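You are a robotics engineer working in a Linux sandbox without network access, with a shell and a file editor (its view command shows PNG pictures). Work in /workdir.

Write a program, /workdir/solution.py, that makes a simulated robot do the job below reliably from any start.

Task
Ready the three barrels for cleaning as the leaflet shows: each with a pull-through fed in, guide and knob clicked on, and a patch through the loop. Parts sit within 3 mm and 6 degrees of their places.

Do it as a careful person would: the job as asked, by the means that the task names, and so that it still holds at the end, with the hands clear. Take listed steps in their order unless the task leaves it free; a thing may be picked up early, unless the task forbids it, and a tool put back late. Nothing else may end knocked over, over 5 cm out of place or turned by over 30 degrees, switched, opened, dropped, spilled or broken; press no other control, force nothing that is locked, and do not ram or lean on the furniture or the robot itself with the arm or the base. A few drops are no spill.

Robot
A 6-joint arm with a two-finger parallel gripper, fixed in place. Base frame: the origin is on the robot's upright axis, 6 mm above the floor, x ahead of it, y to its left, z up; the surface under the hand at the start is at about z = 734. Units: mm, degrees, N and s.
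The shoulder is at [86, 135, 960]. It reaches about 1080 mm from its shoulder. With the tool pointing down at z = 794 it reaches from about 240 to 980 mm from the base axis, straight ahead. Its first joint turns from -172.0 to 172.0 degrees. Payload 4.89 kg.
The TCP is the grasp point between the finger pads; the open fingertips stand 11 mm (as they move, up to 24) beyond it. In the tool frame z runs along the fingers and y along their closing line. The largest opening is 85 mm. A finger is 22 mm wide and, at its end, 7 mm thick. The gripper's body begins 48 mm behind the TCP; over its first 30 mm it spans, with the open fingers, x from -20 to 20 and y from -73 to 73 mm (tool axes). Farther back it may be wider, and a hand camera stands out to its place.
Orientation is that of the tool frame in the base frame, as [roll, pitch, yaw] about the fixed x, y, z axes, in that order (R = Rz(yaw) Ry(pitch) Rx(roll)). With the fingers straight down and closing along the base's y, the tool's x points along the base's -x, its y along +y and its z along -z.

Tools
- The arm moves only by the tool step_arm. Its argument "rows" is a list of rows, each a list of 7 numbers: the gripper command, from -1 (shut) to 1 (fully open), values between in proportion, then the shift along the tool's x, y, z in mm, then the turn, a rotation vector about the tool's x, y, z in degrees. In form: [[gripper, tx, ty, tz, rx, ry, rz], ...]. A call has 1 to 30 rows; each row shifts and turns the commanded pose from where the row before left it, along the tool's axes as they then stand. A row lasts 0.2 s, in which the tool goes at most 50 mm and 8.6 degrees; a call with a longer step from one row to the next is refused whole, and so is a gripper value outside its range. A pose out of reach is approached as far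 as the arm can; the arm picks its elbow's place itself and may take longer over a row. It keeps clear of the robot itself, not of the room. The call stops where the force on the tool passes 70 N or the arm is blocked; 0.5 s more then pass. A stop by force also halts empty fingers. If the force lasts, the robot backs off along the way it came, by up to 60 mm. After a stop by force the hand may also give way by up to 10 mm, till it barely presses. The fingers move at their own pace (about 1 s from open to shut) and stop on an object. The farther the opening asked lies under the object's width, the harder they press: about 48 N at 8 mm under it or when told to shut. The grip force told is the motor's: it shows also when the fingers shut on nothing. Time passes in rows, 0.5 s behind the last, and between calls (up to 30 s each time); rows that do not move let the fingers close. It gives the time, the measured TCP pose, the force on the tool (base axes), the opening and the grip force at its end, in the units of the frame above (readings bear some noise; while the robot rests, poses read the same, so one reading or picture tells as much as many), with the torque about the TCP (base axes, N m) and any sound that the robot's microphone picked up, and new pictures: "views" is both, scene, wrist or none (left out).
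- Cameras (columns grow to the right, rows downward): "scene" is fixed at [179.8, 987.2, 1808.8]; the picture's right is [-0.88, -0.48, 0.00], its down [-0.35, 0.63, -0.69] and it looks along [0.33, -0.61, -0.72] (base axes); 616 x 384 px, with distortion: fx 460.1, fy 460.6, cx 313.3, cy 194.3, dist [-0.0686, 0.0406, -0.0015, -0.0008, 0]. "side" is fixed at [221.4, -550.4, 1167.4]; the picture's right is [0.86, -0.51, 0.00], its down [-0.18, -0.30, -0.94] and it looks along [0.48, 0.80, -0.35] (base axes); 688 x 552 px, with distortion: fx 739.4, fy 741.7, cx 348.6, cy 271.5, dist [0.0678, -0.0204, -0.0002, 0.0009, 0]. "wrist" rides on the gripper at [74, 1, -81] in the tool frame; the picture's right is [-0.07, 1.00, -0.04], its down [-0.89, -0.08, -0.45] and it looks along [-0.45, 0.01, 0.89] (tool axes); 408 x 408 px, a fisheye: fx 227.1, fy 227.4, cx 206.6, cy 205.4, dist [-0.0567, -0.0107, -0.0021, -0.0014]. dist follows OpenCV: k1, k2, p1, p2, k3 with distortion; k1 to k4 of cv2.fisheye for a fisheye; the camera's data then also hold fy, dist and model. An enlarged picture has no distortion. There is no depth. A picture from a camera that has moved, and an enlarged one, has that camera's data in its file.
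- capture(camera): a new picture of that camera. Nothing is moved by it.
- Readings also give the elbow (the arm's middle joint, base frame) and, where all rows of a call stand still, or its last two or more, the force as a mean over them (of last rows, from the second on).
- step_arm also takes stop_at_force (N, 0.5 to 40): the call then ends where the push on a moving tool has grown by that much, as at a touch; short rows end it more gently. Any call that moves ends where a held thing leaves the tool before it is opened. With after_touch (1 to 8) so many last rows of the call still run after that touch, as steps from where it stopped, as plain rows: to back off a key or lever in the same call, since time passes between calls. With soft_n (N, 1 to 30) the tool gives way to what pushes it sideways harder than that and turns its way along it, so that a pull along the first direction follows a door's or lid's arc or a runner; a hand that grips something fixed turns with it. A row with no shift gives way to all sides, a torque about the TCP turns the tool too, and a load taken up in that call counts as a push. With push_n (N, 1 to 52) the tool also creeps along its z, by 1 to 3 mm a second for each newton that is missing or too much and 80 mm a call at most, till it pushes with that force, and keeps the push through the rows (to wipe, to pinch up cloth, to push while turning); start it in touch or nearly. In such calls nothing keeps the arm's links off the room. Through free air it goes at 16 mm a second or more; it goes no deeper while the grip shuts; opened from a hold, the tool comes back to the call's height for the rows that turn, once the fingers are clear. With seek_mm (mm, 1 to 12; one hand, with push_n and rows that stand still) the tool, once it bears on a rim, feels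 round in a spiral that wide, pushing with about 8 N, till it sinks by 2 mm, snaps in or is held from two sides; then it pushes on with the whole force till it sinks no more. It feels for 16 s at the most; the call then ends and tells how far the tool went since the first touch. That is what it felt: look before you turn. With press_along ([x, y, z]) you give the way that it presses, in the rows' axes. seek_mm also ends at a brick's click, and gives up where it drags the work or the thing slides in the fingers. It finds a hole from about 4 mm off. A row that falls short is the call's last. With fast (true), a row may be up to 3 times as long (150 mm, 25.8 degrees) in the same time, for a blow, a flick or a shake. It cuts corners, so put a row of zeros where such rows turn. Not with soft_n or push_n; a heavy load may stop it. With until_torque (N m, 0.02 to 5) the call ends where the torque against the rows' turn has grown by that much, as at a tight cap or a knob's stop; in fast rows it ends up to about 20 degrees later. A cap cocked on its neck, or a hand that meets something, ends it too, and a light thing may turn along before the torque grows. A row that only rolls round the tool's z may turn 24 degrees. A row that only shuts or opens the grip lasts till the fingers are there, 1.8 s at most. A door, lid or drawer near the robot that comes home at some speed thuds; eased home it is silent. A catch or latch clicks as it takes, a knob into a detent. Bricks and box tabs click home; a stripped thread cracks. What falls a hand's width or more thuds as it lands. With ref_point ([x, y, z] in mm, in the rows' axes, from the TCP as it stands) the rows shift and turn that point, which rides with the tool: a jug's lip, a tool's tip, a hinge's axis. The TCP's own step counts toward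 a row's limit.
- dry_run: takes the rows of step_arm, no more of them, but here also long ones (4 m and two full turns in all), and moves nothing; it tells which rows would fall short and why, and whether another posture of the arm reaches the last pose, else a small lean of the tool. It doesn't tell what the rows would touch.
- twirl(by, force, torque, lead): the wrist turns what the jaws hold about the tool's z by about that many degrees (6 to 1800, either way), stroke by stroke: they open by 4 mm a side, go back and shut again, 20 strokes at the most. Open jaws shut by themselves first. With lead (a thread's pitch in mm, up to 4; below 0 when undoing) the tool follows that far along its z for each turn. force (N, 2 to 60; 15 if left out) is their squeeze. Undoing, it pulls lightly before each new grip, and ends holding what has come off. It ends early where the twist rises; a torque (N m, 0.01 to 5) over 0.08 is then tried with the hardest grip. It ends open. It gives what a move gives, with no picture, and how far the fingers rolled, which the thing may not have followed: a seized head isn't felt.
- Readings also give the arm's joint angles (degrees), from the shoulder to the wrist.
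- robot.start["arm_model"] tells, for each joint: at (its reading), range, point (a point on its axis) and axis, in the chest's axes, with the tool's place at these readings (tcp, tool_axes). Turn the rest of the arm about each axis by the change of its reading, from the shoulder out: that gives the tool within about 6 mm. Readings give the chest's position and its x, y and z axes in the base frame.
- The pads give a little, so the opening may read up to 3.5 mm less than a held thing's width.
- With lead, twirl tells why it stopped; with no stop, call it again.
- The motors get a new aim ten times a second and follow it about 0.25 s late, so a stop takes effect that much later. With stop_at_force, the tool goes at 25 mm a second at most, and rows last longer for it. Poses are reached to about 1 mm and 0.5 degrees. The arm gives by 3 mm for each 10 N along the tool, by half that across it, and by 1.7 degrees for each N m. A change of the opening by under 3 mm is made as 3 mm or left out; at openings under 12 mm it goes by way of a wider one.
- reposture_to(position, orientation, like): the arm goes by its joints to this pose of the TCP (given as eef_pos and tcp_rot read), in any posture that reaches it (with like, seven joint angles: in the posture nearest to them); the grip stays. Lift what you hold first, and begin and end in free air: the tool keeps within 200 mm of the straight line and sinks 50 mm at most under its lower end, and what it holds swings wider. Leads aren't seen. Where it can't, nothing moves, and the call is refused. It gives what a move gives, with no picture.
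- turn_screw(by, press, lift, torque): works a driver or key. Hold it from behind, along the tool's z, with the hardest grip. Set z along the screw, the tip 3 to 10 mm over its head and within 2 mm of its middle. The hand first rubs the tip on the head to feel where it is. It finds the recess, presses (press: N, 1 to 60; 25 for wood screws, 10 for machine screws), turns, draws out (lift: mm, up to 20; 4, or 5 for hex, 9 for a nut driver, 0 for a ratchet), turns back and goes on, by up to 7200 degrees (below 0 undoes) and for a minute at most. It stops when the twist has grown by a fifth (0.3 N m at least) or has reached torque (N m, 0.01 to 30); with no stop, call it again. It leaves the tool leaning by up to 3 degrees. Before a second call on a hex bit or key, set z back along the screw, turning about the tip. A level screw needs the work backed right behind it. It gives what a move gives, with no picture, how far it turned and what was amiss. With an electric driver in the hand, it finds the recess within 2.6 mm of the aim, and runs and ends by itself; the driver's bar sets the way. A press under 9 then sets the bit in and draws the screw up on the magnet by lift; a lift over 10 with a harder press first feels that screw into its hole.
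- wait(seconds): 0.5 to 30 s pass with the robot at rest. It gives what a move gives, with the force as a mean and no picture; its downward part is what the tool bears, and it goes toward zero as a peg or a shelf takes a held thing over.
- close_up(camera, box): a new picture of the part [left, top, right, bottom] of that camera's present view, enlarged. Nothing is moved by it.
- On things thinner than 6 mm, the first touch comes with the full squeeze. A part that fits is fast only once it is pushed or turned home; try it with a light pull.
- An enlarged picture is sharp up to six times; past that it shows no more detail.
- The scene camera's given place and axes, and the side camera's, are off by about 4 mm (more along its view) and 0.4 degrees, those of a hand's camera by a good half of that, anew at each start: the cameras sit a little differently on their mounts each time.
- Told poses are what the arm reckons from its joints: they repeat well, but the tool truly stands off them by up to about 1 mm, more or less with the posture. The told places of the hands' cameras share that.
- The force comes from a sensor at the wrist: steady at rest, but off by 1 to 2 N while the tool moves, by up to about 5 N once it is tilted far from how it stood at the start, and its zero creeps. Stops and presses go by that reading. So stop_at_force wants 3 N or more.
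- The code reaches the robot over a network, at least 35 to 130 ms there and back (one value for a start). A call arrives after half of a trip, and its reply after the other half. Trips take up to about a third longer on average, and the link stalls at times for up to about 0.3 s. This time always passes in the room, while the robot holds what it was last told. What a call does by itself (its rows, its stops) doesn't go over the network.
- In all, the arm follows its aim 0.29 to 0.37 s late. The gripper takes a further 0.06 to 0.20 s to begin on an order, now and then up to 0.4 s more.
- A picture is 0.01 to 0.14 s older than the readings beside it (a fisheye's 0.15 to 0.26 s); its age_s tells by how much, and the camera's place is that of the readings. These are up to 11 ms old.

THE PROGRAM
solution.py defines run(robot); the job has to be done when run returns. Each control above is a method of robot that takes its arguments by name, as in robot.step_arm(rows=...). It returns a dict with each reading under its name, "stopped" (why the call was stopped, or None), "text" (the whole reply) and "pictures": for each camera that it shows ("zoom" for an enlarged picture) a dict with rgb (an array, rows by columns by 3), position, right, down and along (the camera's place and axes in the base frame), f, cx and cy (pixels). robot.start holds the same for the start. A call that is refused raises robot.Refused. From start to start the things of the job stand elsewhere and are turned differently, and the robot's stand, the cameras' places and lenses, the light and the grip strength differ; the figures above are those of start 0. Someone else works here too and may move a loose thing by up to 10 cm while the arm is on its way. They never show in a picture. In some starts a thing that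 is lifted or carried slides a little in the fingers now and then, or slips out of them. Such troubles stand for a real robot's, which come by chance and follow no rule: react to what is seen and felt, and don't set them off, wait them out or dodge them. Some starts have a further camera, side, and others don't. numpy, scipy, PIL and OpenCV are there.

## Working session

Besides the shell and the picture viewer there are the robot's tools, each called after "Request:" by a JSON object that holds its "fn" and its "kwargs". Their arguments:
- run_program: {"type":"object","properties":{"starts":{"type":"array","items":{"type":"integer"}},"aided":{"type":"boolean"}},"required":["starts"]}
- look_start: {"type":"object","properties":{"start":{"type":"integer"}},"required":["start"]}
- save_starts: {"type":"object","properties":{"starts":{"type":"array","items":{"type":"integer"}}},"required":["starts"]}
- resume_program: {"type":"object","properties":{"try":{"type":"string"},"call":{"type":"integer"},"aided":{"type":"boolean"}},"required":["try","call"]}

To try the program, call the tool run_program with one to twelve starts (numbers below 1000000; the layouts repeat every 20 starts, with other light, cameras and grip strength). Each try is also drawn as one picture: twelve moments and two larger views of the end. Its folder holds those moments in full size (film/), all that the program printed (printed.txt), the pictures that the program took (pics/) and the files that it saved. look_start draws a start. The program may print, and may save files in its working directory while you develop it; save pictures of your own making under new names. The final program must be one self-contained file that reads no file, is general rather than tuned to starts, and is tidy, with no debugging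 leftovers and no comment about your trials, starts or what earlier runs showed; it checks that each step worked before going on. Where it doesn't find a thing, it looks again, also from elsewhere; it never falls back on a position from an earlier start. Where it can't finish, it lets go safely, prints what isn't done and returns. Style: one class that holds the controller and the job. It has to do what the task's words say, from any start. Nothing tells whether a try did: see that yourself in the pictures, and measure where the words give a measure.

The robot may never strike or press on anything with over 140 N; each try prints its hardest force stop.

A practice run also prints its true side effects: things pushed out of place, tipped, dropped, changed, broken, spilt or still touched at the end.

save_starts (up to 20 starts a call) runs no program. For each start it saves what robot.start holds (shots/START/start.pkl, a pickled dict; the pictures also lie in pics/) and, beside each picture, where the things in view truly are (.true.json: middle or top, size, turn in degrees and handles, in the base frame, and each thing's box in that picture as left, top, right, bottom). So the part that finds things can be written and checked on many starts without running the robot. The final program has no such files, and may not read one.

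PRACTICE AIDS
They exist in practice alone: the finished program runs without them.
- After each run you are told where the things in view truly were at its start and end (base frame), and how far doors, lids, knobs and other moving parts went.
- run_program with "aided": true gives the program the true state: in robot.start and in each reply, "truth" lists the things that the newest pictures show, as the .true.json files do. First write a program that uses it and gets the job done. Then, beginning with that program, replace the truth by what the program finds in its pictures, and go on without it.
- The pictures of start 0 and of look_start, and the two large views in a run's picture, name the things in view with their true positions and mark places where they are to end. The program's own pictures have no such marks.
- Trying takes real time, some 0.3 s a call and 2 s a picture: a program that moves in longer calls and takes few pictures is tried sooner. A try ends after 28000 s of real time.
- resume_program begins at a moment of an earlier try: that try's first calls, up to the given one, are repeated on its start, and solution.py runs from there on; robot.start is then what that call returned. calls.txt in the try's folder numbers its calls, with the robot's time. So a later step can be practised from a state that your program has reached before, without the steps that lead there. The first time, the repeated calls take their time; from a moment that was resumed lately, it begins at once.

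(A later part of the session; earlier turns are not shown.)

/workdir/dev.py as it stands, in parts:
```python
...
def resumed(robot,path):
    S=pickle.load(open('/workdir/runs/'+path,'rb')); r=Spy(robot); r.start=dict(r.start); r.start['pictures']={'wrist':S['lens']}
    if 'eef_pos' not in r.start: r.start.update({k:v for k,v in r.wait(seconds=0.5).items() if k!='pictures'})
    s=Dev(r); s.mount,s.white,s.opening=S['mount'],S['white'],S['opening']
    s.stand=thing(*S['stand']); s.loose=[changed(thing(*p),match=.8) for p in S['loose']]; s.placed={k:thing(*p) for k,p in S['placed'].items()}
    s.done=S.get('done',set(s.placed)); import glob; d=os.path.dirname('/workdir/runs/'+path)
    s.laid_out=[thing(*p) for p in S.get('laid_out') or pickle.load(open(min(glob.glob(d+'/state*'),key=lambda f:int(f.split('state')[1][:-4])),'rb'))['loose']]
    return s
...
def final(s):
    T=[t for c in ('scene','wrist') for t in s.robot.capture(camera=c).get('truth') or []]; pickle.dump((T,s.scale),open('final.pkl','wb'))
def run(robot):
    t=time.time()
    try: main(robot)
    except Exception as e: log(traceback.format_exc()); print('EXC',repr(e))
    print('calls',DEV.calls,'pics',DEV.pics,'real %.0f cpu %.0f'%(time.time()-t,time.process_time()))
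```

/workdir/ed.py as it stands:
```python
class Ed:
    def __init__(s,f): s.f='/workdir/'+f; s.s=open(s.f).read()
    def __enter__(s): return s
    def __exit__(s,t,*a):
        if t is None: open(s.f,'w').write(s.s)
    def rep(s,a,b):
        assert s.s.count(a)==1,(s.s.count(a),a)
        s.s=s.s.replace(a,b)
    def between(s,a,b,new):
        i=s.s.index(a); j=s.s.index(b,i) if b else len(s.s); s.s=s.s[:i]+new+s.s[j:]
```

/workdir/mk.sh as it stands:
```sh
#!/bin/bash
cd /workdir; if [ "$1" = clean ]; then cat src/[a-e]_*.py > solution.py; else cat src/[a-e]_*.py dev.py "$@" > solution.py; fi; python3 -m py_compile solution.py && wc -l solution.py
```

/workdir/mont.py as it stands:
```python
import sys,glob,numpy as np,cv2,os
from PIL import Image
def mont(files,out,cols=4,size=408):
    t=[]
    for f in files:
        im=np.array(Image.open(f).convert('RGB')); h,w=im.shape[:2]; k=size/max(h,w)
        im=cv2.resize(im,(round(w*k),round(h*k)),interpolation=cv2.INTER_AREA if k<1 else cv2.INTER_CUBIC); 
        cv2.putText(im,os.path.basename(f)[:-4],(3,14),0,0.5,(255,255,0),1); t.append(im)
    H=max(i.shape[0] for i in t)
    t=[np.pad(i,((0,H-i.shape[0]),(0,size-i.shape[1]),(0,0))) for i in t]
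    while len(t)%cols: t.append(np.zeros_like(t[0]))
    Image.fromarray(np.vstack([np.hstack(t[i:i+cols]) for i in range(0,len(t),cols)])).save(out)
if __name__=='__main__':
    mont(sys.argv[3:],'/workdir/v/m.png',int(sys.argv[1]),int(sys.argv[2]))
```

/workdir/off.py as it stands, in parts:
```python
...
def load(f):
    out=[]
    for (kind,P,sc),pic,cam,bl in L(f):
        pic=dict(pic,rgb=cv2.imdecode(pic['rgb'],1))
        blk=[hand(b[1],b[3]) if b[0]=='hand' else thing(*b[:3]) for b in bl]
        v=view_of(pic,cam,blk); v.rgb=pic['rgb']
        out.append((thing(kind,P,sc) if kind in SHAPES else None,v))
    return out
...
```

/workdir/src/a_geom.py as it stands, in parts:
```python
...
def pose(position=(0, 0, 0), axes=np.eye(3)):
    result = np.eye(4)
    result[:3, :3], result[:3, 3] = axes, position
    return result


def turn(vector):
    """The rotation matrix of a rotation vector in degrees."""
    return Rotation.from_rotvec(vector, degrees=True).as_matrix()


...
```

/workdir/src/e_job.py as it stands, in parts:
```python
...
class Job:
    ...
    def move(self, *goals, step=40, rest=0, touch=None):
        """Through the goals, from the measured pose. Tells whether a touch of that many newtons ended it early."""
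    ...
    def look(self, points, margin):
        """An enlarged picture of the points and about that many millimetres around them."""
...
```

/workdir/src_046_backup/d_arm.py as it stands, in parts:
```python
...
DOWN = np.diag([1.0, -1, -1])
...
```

Request:
{"fn": "run_program", "kwargs": {"starts": [102,109,110,111]}}

```text
start 102: the program ran to its end; ended at 1125 s after 724 calls; force stops 0; side effects: none; picture: runs/051_start102/film.png
truly, at the start (base frame, mm): cleaning stand middle [841.0, 234.0, 756.0], turned -91.0 degrees; pistol barrel middle [811.0, 560.0, 755.0], turned -92.0 degrees; pull-through middle [663.0, 246.0, 756.0], turned -179.0 degrees; rolled patch middle [708.0, -11.0, 767.0], turned -132.0 degrees; pistol barrel middle [872.0, 544.0, 755.0], turned -88.0 degrees; pull-through middle [696.0, 247.0, 756.0], turned 1.0 degrees; rolled patch middle [709.0, -35.0, 767.0], turned 89.0 degrees; pistol barrel middle [923.0, 557.0, 755.0], turned -92.0 degrees; pull-through middle [729.0, 247.0, 756.0], turned 1.0 degrees; rolled patch middle [726.0, -96.0, 767.0], turned -158.0 degrees; bore guide middle [659.0, 584.0, 749.0], turned -168.0 degrees; pull knob middle [798.0, -38.0, 752.0], turned 18.0 degrees; bore guide middle [670.0, 529.0, 749.0], turned -168.0 degrees; pull knob middle [855.0, -29.0, 752.0], turned 100.0 degrees; bore guide middle [681.0, 474.0, 749.0], turned -168.0 degrees; pull knob middle [912.0, -21.0, 752.0], turned 100.0 degrees
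truly, at the end (base frame, mm): cleaning stand middle [841.0, 234.0, 756.0], turned -91.0 degrees; pistol barrel middle [897.0, 252.0, 773.0], turned -91.0 degrees; pull-through middle [896.0, 225.0, 777.0], turned 178.0 degrees; rolled patch middle [893.0, 75.0, 779.0], turned -134.0 degrees; pistol barrel middle [840.0, 253.0, 773.0], turned -91.0 degrees; pull-through middle [840.0, 225.0, 777.0], turned 0.0 degrees; rolled patch middle [837.0, 77.0, 779.0], turned 86.0 degrees; pistol barrel middle [785.0, 254.0, 773.0], turned -91.0 degrees; pull-through middle [785.0, 225.0, 777.0], turned 0.0 degrees; rolled patch middle [781.0, 77.0, 779.0], turned -158.0 degrees; bore guide middle [783.0, 145.0, 779.0], turned -19.0 degrees; pull knob middle [900.0, 391.0, 777.0], turned 38.0 degrees; bore guide middle [838.0, 144.0, 779.0], turned -151.0 degrees; pull knob middle [843.0, 392.0, 777.0], turned 92.0 degrees; bore guide middle [895.0, 143.0, 779.0], turned -63.0 degrees; pull knob middle [788.0, 392.0, 777.0], turned 86.0 degrees
calls 724 pics 272 real 1126 cpu 65

start 109: the program ran to its end; ended at 1005 s after 713 calls; force stops 0; side effects: none; picture: runs/051_start109/film.png
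truly, at the start (base frame, mm): cleaning stand middle [847.0, 223.0, 769.0], turned -84.0 degrees; pistol barrel middle [771.0, 581.0, 768.0], turned -80.0 degrees; pull-through middle [670.0, 235.0, 768.0], turned -180.0 degrees; rolled patch middle [736.0, 40.0, 778.0], turned 114.0 degrees; pistol barrel middle [820.0, 590.0, 768.0], turned -80.0 degrees; pull-through middle [699.0, 235.0, 768.0], turned 0.0 degrees; rolled patch middle [726.0, 16.0, 778.0], turned -121.0 degrees; pistol barrel middle [869.0, 598.0, 768.0], turned -80.0 degrees; pull-through middle [728.0, 235.0, 768.0], turned 0.0 degrees; rolled patch middle [709.0, -18.0, 778.0], turned 80.0 degrees; bore guide middle [816.0, -22.0, 763.0], turned -86.0 degrees; pull knob middle [687.0, 564.0, 765.0], turned -2.0 degrees; bore guide middle [871.0, -7.0, 763.0], turned -82.0 degrees; pull knob middle [684.0, 503.0, 765.0], turned -2.0 degrees; bore guide middle [926.0, 1.0, 763.0], turned -82.0 degrees; pull knob middle [682.0, 443.0, 765.0], turned -2.0 degrees
truly, at the end (base frame, mm): cleaning stand middle [847.0, 223.0, 769.0], turned -84.0 degrees; pistol barrel middle [895.0, 245.0, 784.0], turned -84.0 degrees; pull-through middle [897.0, 221.0, 787.0], turned -175.0 degrees; rolled patch middle [812.0, 80.0, 789.0], turned 113.0 degrees; pistol barrel middle [845.0, 240.0, 784.0], turned -84.0 degrees; pull-through middle [848.0, 216.0, 787.0], turned 6.0 degrees; rolled patch middle [862.0, 86.0, 789.0], turned -122.0 degrees; pistol barrel middle [796.0, 235.0, 784.0], turned -84.0 degrees; pull-through middle [799.0, 211.0, 787.0], turned 6.0 degrees; rolled patch middle [910.0, 91.0, 789.0], turned 82.0 degrees; bore guide middle [904.0, 149.0, 789.0], turned -30.0 degrees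; pull knob middle [784.0, 358.0, 787.0], turned 116.0 degrees; bore guide middle [855.0, 144.0, 789.0], turned -76.0 degrees; pull knob middle [833.0, 362.0, 787.0], turned 159.0 degrees; bore guide middle [805.0, 139.0, 789.0], turned -20.0 degrees; pull knob middle [882.0, 367.0, 787.0], turned 20.0 degrees
calls 713 pics 271 real 1040 cpu 68

start 110: the program ran to its end; ended at 980 s after 689 calls; force stops 0; side effects: none; picture: runs/051_start110/film.png
truly, at the start (base frame, mm): cleaning stand middle [834.0, 283.0, 766.0], turned -78.0 degrees; pistol barrel middle [732.0, 544.0, 765.0], turned -71.0 degrees; pull-through middle [661.0, 242.0, 765.0], turned -163.0 degrees; rolled patch middle [701.0, -14.0, 775.0], turned 15.0 degrees; pistol barrel middle [778.0, 560.0, 765.0], turned -71.0 degrees; pull-through middle [689.0, 250.0, 765.0], turned 17.0 degrees; rolled patch middle [721.0, -51.0, 775.0], turned 141.0 degrees; pistol barrel middle [823.0, 576.0, 765.0], turned -71.0 degrees; pull-through middle [716.0, 258.0, 765.0], turned 17.0 degrees; rolled patch middle [722.0, -84.0, 775.0], turned 119.0 degrees; bore guide middle [874.0, 22.0, 762.0], turned -97.0 degrees; pull knob middle [650.0, 651.0, 762.0], turned -19.0 degrees; bore guide middle [927.0, 16.0, 762.0], turned -97.0 degrees; pull knob middle [631.0, 594.0, 762.0], turned -19.0 degrees; bore guide middle [980.0, 10.0, 762.0], turned -97.0 degrees; pull knob middle [612.0, 537.0, 762.0], turned -19.0 degrees
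truly, at the end (base frame, mm): cleaning stand middle [834.0, 283.0, 766.0], turned -78.0 degrees; pistol barrel middle [878.0, 310.0, 781.0], turned -78.0 degrees; pull-through middle [883.0, 286.0, 784.0], turned -168.0 degrees; rolled patch middle [910.0, 161.0, 786.0], turned 15.0 degrees; pistol barrel middle [830.0, 299.0, 781.0], turned -77.0 degrees; pull-through middle [834.0, 276.0, 784.0], turned 13.0 degrees; rolled patch middle [863.0, 151.0, 786.0], turned 139.0 degrees; pistol barrel middle [783.0, 289.0, 781.0], turned -78.0 degrees; pull-through middle [788.0, 266.0, 784.0], turned 13.0 degrees; rolled patch middle [816.0, 141.0, 786.0], turned 117.0 degrees; bore guide middle [898.0, 218.0, 786.0], turned -94.0 degrees; pull knob middle [758.0, 407.0, 784.0], turned 178.0 degrees; bore guide middle [850.0, 207.0, 786.0], turned -144.0 degrees; pull knob middle [803.0, 417.0, 784.0], turned 74.0 degrees; bore guide middle [803.0, 197.0, 786.0], turned 9.0 degrees; pull knob middle [852.0, 427.0, 784.0], turned 37.0 degrees
calls 689 pics 268 real 848 cpu 66

start 111: the program ran to its end; ended at 1101 s after 730 calls; force stops 0; side effects: none; picture: runs/051_start111/film.png
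truly, at the start (base frame, mm): cleaning stand middle [806.0, 86.0, 759.0], turned -87.0 degrees; pistol barrel middle [780.0, 438.0, 758.0], turned -95.0 degrees; pull-through middle [612.0, 111.0, 759.0], turned -5.0 degrees; rolled patch middle [642.0, -135.0, 769.0], turned 179.0 degrees; pistol barrel middle [831.0, 446.0, 758.0], turned -94.0 degrees; pull-through middle [638.0, 108.0, 759.0], turned 175.0 degrees; rolled patch middle [686.0, -185.0, 769.0], turned -37.0 degrees; pistol barrel middle [879.0, 443.0, 758.0], turned -94.0 degrees; pull-through middle [667.0, 106.0, 759.0], turned -5.0 degrees; rolled patch middle [704.0, -215.0, 769.0], turned -151.0 degrees; bore guide middle [753.0, -171.0, 755.0], turned -118.0 degrees; pull knob middle [655.0, 503.0, 755.0], turned 175.0 degrees; bore guide middle [803.0, -162.0, 755.0], turned -80.0 degrees; pull knob middle [650.0, 453.0, 755.0], turned 173.0 degrees; bore guide middle [852.0, -153.0, 755.0], turned -170.0 degrees; pull knob middle [642.0, 389.0, 755.0], turned 173.0 degrees
truly, at the end (base frame, mm): cleaning stand middle [806.0, 86.0, 759.0], turned -87.0 degrees; pistol barrel middle [854.0, 104.0, 774.0], turned -87.0 degrees; pull-through middle [855.0, 80.0, 778.0], turned 4.0 degrees; rolled patch middle [861.0, -47.0, 779.0], turned -179.0 degrees; pistol barrel middle [805.0, 102.0, 774.0], turned -87.0 degrees; pull-through middle [806.0, 78.0, 778.0], turned -177.0 degrees; rolled patch middle [813.0, -49.0, 779.0], turned -17.0 degrees; pistol barrel middle [757.0, 100.0, 774.0], turned -87.0 degrees; pull-through middle [759.0, 76.0, 778.0], turned 4.0 degrees; rolled patch middle [765.0, -52.0, 779.0], turned -148.0 degrees; bore guide middle [859.0, 10.0, 779.0], turned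 -27.0 degrees; pull knob middle [750.0, 219.0, 777.0], turned 56.0 degrees; bore guide middle [810.0, 9.0, 779.0], turned 2.0 degrees; pull knob middle [798.0, 222.0, 777.0], turned 93.0 degrees; bore guide middle [762.0, 6.0, 779.0], turned 0.0 degrees; pull knob middle [847.0, 224.0, 777.0], turned 164.0 degrees
44 stopped in row 4: the held thing left the tool; the commanded pose is now the measured one
calls 730 pics 279 real 1081 cpu 68
```

```bash
cd /workdir && cp -r src src_051_backup; grep -h " loop True" runs/051*/log.txt runs/046*/log.txt | sed 's/.*roll //' | awk '{r=($1+270)%180-90; print int((r+92.5)/5)*5-90}' | sort -n | uniq -c | awk '{printf "%s:%s ",$2,$1}'; echo; python - <<'EOF'
import json,glob
f=sorted(glob.glob('shots/0/pics/*scene.true.json'))[0]
T=json.load(open(f))
T=T if isinstance(T,list) else T.get('things',T)
for t in T:
    if 'pull-th' in t['name'] or 'stand' in t['name']: print(t)
EOF
grep -n "def \|^[A-Z_, ]* =" src/a_geom.py | head -70; grep -n "pull-through" -B2 -A12 src/a_geom.py | head -70
```

```text
-35:1 -25:70 -20:37 20:32 25:14 35:4 
{'name': 'cleaning stand', 'centre': [753.0, 162.0, 758.0], 'size': [338.0, 145.0, 48.0], 'yaw': -103.0, 'tilt': 0, 'foot_top_z': [734.0, 782.0], 'box': [225, 163, 332, 245]}
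{'name': 'pull-through', 'centre': [557.0, 161.0, 757.0], 'size': [5.0, 21.0, 304.0], 'yaw': 1.0, 'tilt': 90, 'foot_top_z': [751.0, 763.0], 'box': [312, 188, 358, 257]}
{'name': 'pull-through', 'centre': [585.0, 161.0, 757.0], 'size': [5.0, 21.0, 304.0], 'yaw': -179.0, 'tilt': 90, 'foot_top_z': [751.0, 763.0], 'box': [303, 184, 350, 253]}
{'name': 'pull-through', 'centre': [616.0, 162.0, 757.0], 'size': [5.0, 21.0, 304.0], 'yaw': 1.0, 'tilt': 90, 'foot_top_z': [751.0, 763.0], 'box': [294, 182, 341, 248]}
16:X, Y, Z = np.eye(3)
22:def pose(position=(0, 0, 0), axes=np.eye(3)):
28:def turn(vector):
33:def turn_vector(axes):
37:def apply(frame, points):
41:def shifted(frame, by):
45:def swung(frame, vector, pivot):
51:def unit(v):
55:def heading(degrees):
59:def heading_of(v):
63:def angle(a, b):
67:def axes_along(x, up=Z):
77:def box(low, high, frame=np.eye(4)):
82:def turned(outer, inner=None, frame=np.eye(4)):
87:def wire(a, b, radius):
92:def distance_to(solids, points):
109:def edges_of(solid, spacing):
111:    def spread(low, high, least=3, most=24):
133:def shape(solids, spacing=1.5):
138:LANES = (52.9, 0, -52.9)
139:PLATE_TOP = 12
140:MUZZLE_X, FORK_X, POCKET_X, BREECH_X, FUNNEL_X, CUP_X = -117.1, -86, 46.5, 82.9, 100.7, 149.5
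141:TIP_X, NECK_X, CRIMP_X, LOOP_X, END_X = -138, -118, 118, 138, 173.2
142:KNOB_HALF, KNOB_DEPTH = 16.5, 14
143:UPRIGHT = axes_along(Z)
144:LOOP = [(138, 0.8), (150, 7.2), (160, 9.6), (168, 7.6), (172.4, 2.6)]
145:LOOP = [(x, y, 0) for x, y in LOOP] + [(x, -y, 0) for x, y in LOOP[::-1]]
146:POCKETS = [box((POCKET_X - 20.1, y - 14, PLATE_TOP), (POCKET_X + 20.1, y + 14, 36.1)) for y in LANES]
147:FORKS = [box((FORK_X - 7.2, y - 12.8, PLATE_TOP), (FORK_X + 7.2, y + 12.8, 48.9)) for y in LANES]
148:CUPS = [turned([(PLATE_TOP, 9.1), (32.7, 9.1)], [(30.6, 5.4), (32.7, 7.4)], pose((CUP_X, y, 0), UPRIGHT)) for y in LANES]
149:FERRULE, CRIMP = turned([(-138, 1), (-137, 2), (-118, 2)]), turned([(118, 2.25), (138, 2.25)])
150:SHAPES = {
162:def thing(kind, where, scale=1, form=None):
172:def changed(record, **fields):
176:def cropped(part, keep):
181:def frame_of(part):
185:def clearance(things, points, limit=30):
196:def fingertip(opening):
202:def hand_shape(opening):
214:def hand(tool, opening):
218:def fingertips(tool, opening):
222:def pads(tool, opening):
1:"""Ready three barrels for cleaning: barrels, guides, pull-throughs, knobs, patches, in the leaflet's order.
2-
3-Poses are 4x4 matrices in the base frame (mm). Every part has its axis along its own x. Shapes are given at
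4-their nominal size; the kit's true scale is measured on the stand. Things are found by colour and outline in the
5-wrist camera's pictures, and then placed exactly by fitting the edges of their shapes.
6-"""
7-from collections import Counter
8-from functools import cache
9-from itertools import cycle, product
10-from types import SimpleNamespace as Record
11-
12-import cv2
13-import numpy as np
--
153-    'guide': shape([turned([(-14.4, 11.25), (14.4, 11.25)],
154-                           [(-14.4, 8.75), (-12.85, 7.2), (-3.4, 7.2), (-3.3, 3), (14.4, 9.4)])]),
155:    'pull-through': shape([FERRULE, wire(-118 * X, -94 * X, 1.5), wire(-94 * X, 118 * X, 1.5), CRIMP,
156-                           *[wire(a, b, 0.8) for a, b in zip(LOOP, LOOP[1:])]]),
157-    'knob': shape([turned([(-16.3, 8.1), (-13.25, 11.2), (16.3, 11.2)], [(13.15, 2.2), (16.3, 5.4)])]),
158-    'patch': shape([turned([(-25.8, 4.47), (25.8, 4.47)])]),
159-}
160-
161-
162-def thing(kind, where, scale=1, form=None):
163-    """A shape at a pose. Its name stays with every changed copy of it.
164-
165-    A loose part also bears the line of sight on which it was found, whether that sighting was a sure one, its rank in
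166-    the order of picking, and the spots at which the fingertips have failed to get it.
167-    """
```

```bash
cd /workdir && grep " loop True" runs/051_start110/log.txt | cut -c1-100; python mont.py 3 440 $(grep " loop True" runs/051_start110/log.txt | tail -3 | awk '{print "runs/051_start110/"$NF".png"}') $(ls runs/051_start110/pics/*zoom.png | sort -V | tail -3)
```

```text
292  409  loop True 0.57 [ 0.3 -0.1 -0.1] roll 23   d055_rod
348  487  loop True 0.66 [-0.1 -0.5  0.2] roll -22   d070_rod
404  564  loop True 0.65 [-0.8 -0.8  0.8] roll -24   d085_rod
458  648  loop True 0.58 [0.4 0.5 0.5] roll 23   d098_rod
519  738  loop True 0.64 [-0.4 -0.3  0.1] roll -22   d112_rod
577  825  loop True 0.63 [-0.2 -0.7  0.6] roll -23   d126_rod
584  841  loop True 0.56 [ 0.4  0.7 -0.7] roll -19   d129_rod
616  885  loop True 0.65 [-0.5 -0.3  0.3] roll -23   d138_rod
648  928  loop True 0.62 [-0.4 -0.8  0.7] roll -24   d147_rod
```

View /workdir/v/m.png

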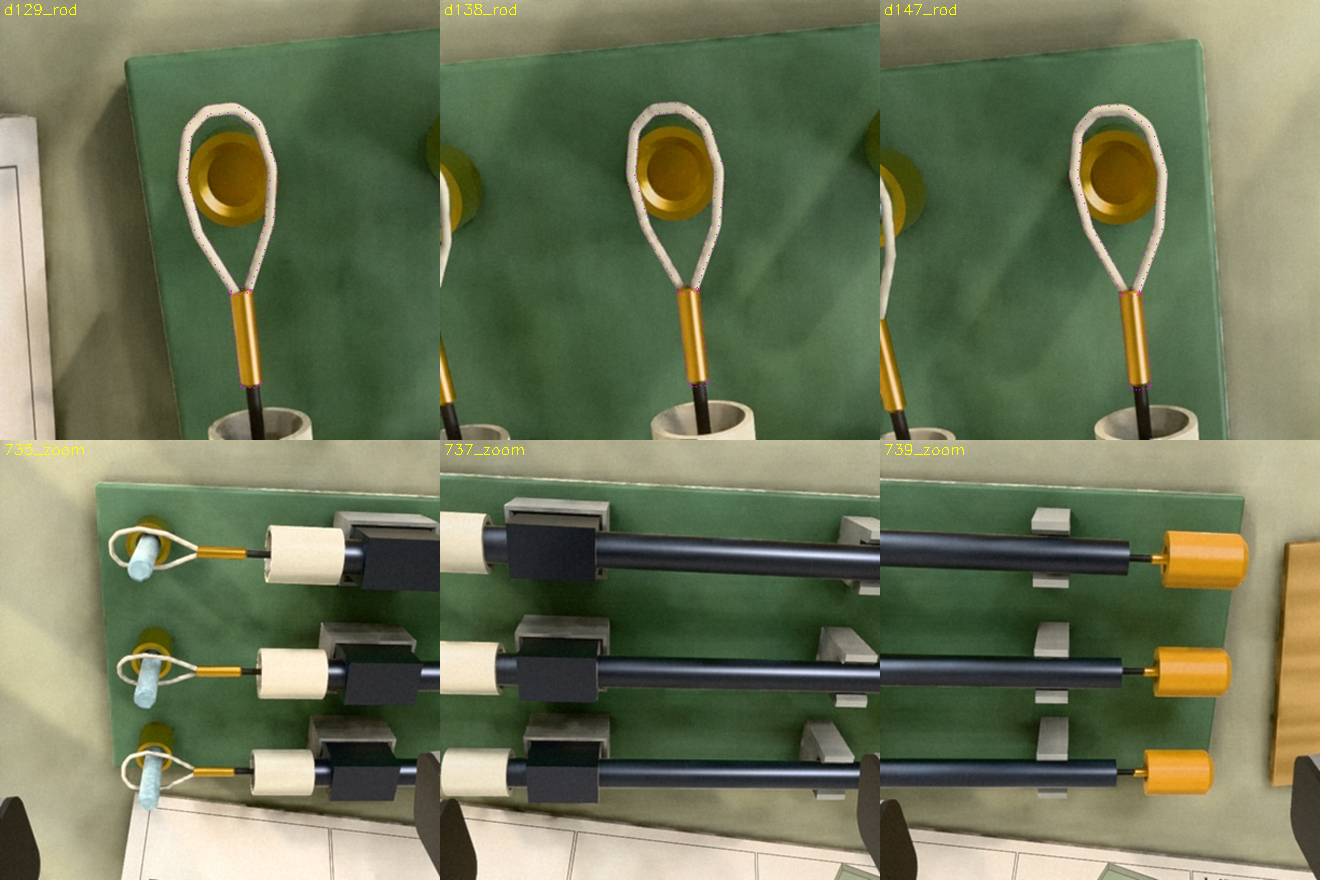

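```bash
cd /workdir && ls v | tr '\n' ' '; ls runs | cut -d_ -f1 | uniq -c | awk '{printf "%s:%s ",$2,$1}'; grep -l -i "leaflet" runs/00[0-9]*/printed.txt 2>/dev/null | head; ls runs/001*/pics | head -20 | tr '\n' ' '; python mont.py 3 440 runs/051_start110/pics/000_side.png runs/051_start110/pics/000_scene.png $(ls runs/051_start110/pics/*zoom.png | sort -V | sed -n 8p)
```

```text
82_d030_ins.png 83_d043_ins.png 85_d040_ins.png 86_d050_ins.png 86_d054_ins.png 87_d146_ins.png a.txt b.txt m.png m0.png m1.png nov.pkl 002:1 003:1 004:1 005:1 006:1 007:1 008:1 009:1 010:1 011:1 012:1 014:1 015:1 016:12 017:8 018:1 019:1 020:3 021:1 022:1 023:1 024:1 025:1 026:1 027:1 028:1 029:1 030:1 031:1 032:1 033:1 034:1 035:10 036:1 037:1 038:5 039:1 040:1 041:1 042:1 043:1 044:1 045:10 046:12 047:8 048:10 049:12 050:3 051:4 ls: cannot access 'runs/001*/pics': No such file or directory
```

View /workdir/v/m.png

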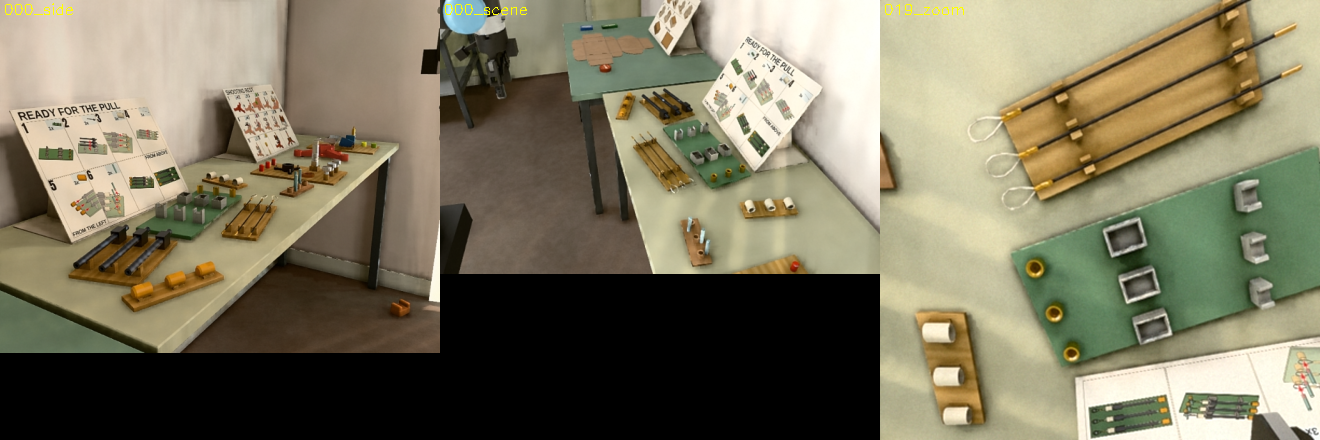

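```bash
cd /workdir && ls -d runs/016* runs/017* | tr '\n' ' '; ls runs/016_start0/pics | grep png | tr '\n' ' '; ls runs/017_start1/pics 2>/dev/null| grep png | tr '\n' ' '; grep -n -i "leaf" runs/016_start0/solution.py runs/00*/solution.py | head -5 | cut -c1-200
```

```text
runs/016_start0 runs/016_start10 runs/016_start11 runs/016_start14 runs/016_start15 runs/016_start16 runs/016_start19 runs/016_start2 runs/016_start3 runs/016_start5 runs/016_start6 runs/016_start8 runs/017_start0 runs/017_start1 runs/017_start11 runs/017_start14 runs/017_start3 runs/017_start4 runs/017_start7 runs/017_start9 000_scene.png 000_side.png 000_wrist.png 001_scene.png 003_zoom.png 005_zoom.png 008_zoom.png 010_zoom.png 012_zoom.png 015_zoom.png 017_zoom.png 018_zoom.png 022_zoom.png 025_zoom.png 000_scene.png 000_side.png 000_wrist.png 001_scene.png 006_wrist.png 009_wrist.png 014_wrist.png 023_wrist.png 027_wrist.png 032_wrist.png 040_wrist.png 044_wrist.png 048_wrist.png 057_wrist.png 061_wrist.png 066_wrist.png 074_wrist.png 078_wrist.png 083_wrist.png 091_wrist.png 095_wrist.png 100_wrist.png 
```

```bash
cd /workdir && python - <<'EOF'
from ed import Ed
with Ed('dev.py') as e:
    e.between('def final(s):','def run(robot):','''def final(s):
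    c=s.stand.pose[:3,3]
    s.move(pose(c+(-110,0,300),turn(Y*-38)@turn(Z*180)@DOWN),rest=3)
    cv2.imwrite('leaflet.png',s.look(c+(210,0,150),200).rgb[...,::-1])
''')
EOF
./mk.sh; cat > x.py <<'EOF'
def main(robot):
    s=resumed(robot,'051_start110/state29.pkl'); final(s)
EOF
./mk.sh x.py
```

```text
1721 solution.py
1723 solution.py
```

Request:
{"fn": "resume_program", "kwargs": {"try": "051_start110", "call": 29}}

```text
start 110: the program ran to its end; ended at 44 s after 2 calls; force stops 0; side effects: none; picture: runs/052_start110/film.png
truly, at the start (base frame, mm): cleaning stand middle [834.0, 283.0, 766.0], turned -78.0 degrees; pistol barrel middle [732.0, 544.0, 765.0], turned -71.0 degrees; pull-through middle [661.0, 242.0, 765.0], turned -163.0 degrees; rolled patch middle [701.0, -14.0, 775.0], turned 15.0 degrees; pistol barrel middle [778.0, 560.0, 765.0], turned -71.0 degrees; pull-through middle [689.0, 250.0, 765.0], turned 17.0 degrees; rolled patch middle [721.0, -51.0, 775.0], turned 141.0 degrees; pistol barrel middle [823.0, 576.0, 765.0], turned -71.0 degrees; pull-through middle [716.0, 258.0, 765.0], turned 17.0 degrees; rolled patch middle [722.0, -84.0, 775.0], turned 119.0 degrees; bore guide middle [874.0, 22.0, 762.0], turned -97.0 degrees; pull knob middle [650.0, 651.0, 762.0], turned -19.0 degrees; bore guide middle [927.0, 16.0, 762.0], turned -97.0 degrees; pull knob middle [631.0, 594.0, 762.0], turned -19.0 degrees; bore guide middle [980.0, 10.0, 762.0], turned -97.0 degrees; pull knob middle [612.0, 537.0, 762.0], turned -19.0 degrees
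truly, at the end (base frame, mm): cleaning stand middle [834.0, 283.0, 766.0], turned -78.0 degrees; pistol barrel middle [732.0, 544.0, 765.0], turned -71.0 degrees; pull-through middle [661.0, 242.0, 765.0], turned -163.0 degrees; rolled patch middle [701.0, -14.0, 775.0], turned 15.0 degrees; pistol barrel middle [778.0, 560.0, 765.0], turned -71.0 degrees; pull-through middle [689.0, 250.0, 765.0], turned 17.0 degrees; rolled patch middle [721.0, -51.0, 775.0], turned 141.0 degrees; pistol barrel middle [823.0, 576.0, 765.0], turned -71.0 degrees; pull-through middle [716.0, 258.0, 765.0], turned 17.0 degrees; rolled patch middle [722.0, -84.0, 775.0], turned 119.0 degrees; bore guide middle [874.0, 22.0, 762.0], turned -97.0 degrees; pull knob middle [650.0, 651.0, 762.0], turned -19.0 degrees; bore guide middle [927.0, 16.0, 762.0], turned -97.0 degrees; pull knob middle [631.0, 594.0, 762.0], turned -19.0 degrees; bore guide middle [980.0, 10.0, 762.0], turned -97.0 degrees; pull knob middle [612.0, 537.0, 762.0], turned -19.0 degrees
calls 2 pics 1 real 3 cpu 0
```

View /workdir/runs/052_start110/leaflet.png

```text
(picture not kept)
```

```bash
cd /workdir && sed -i 's/c+(-110,0,300),turn(Y\*-38)/c+(-170,0,350),turn(Y*-52)/; s/s.look(c+(210,0,150),200).rgb\[...,::-1\]/s.look(c+(170,0,110),215).rgb[::-1,::-1,::-1]/' dev.py && ./mk.sh
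```

```text
1721 solution.py
```

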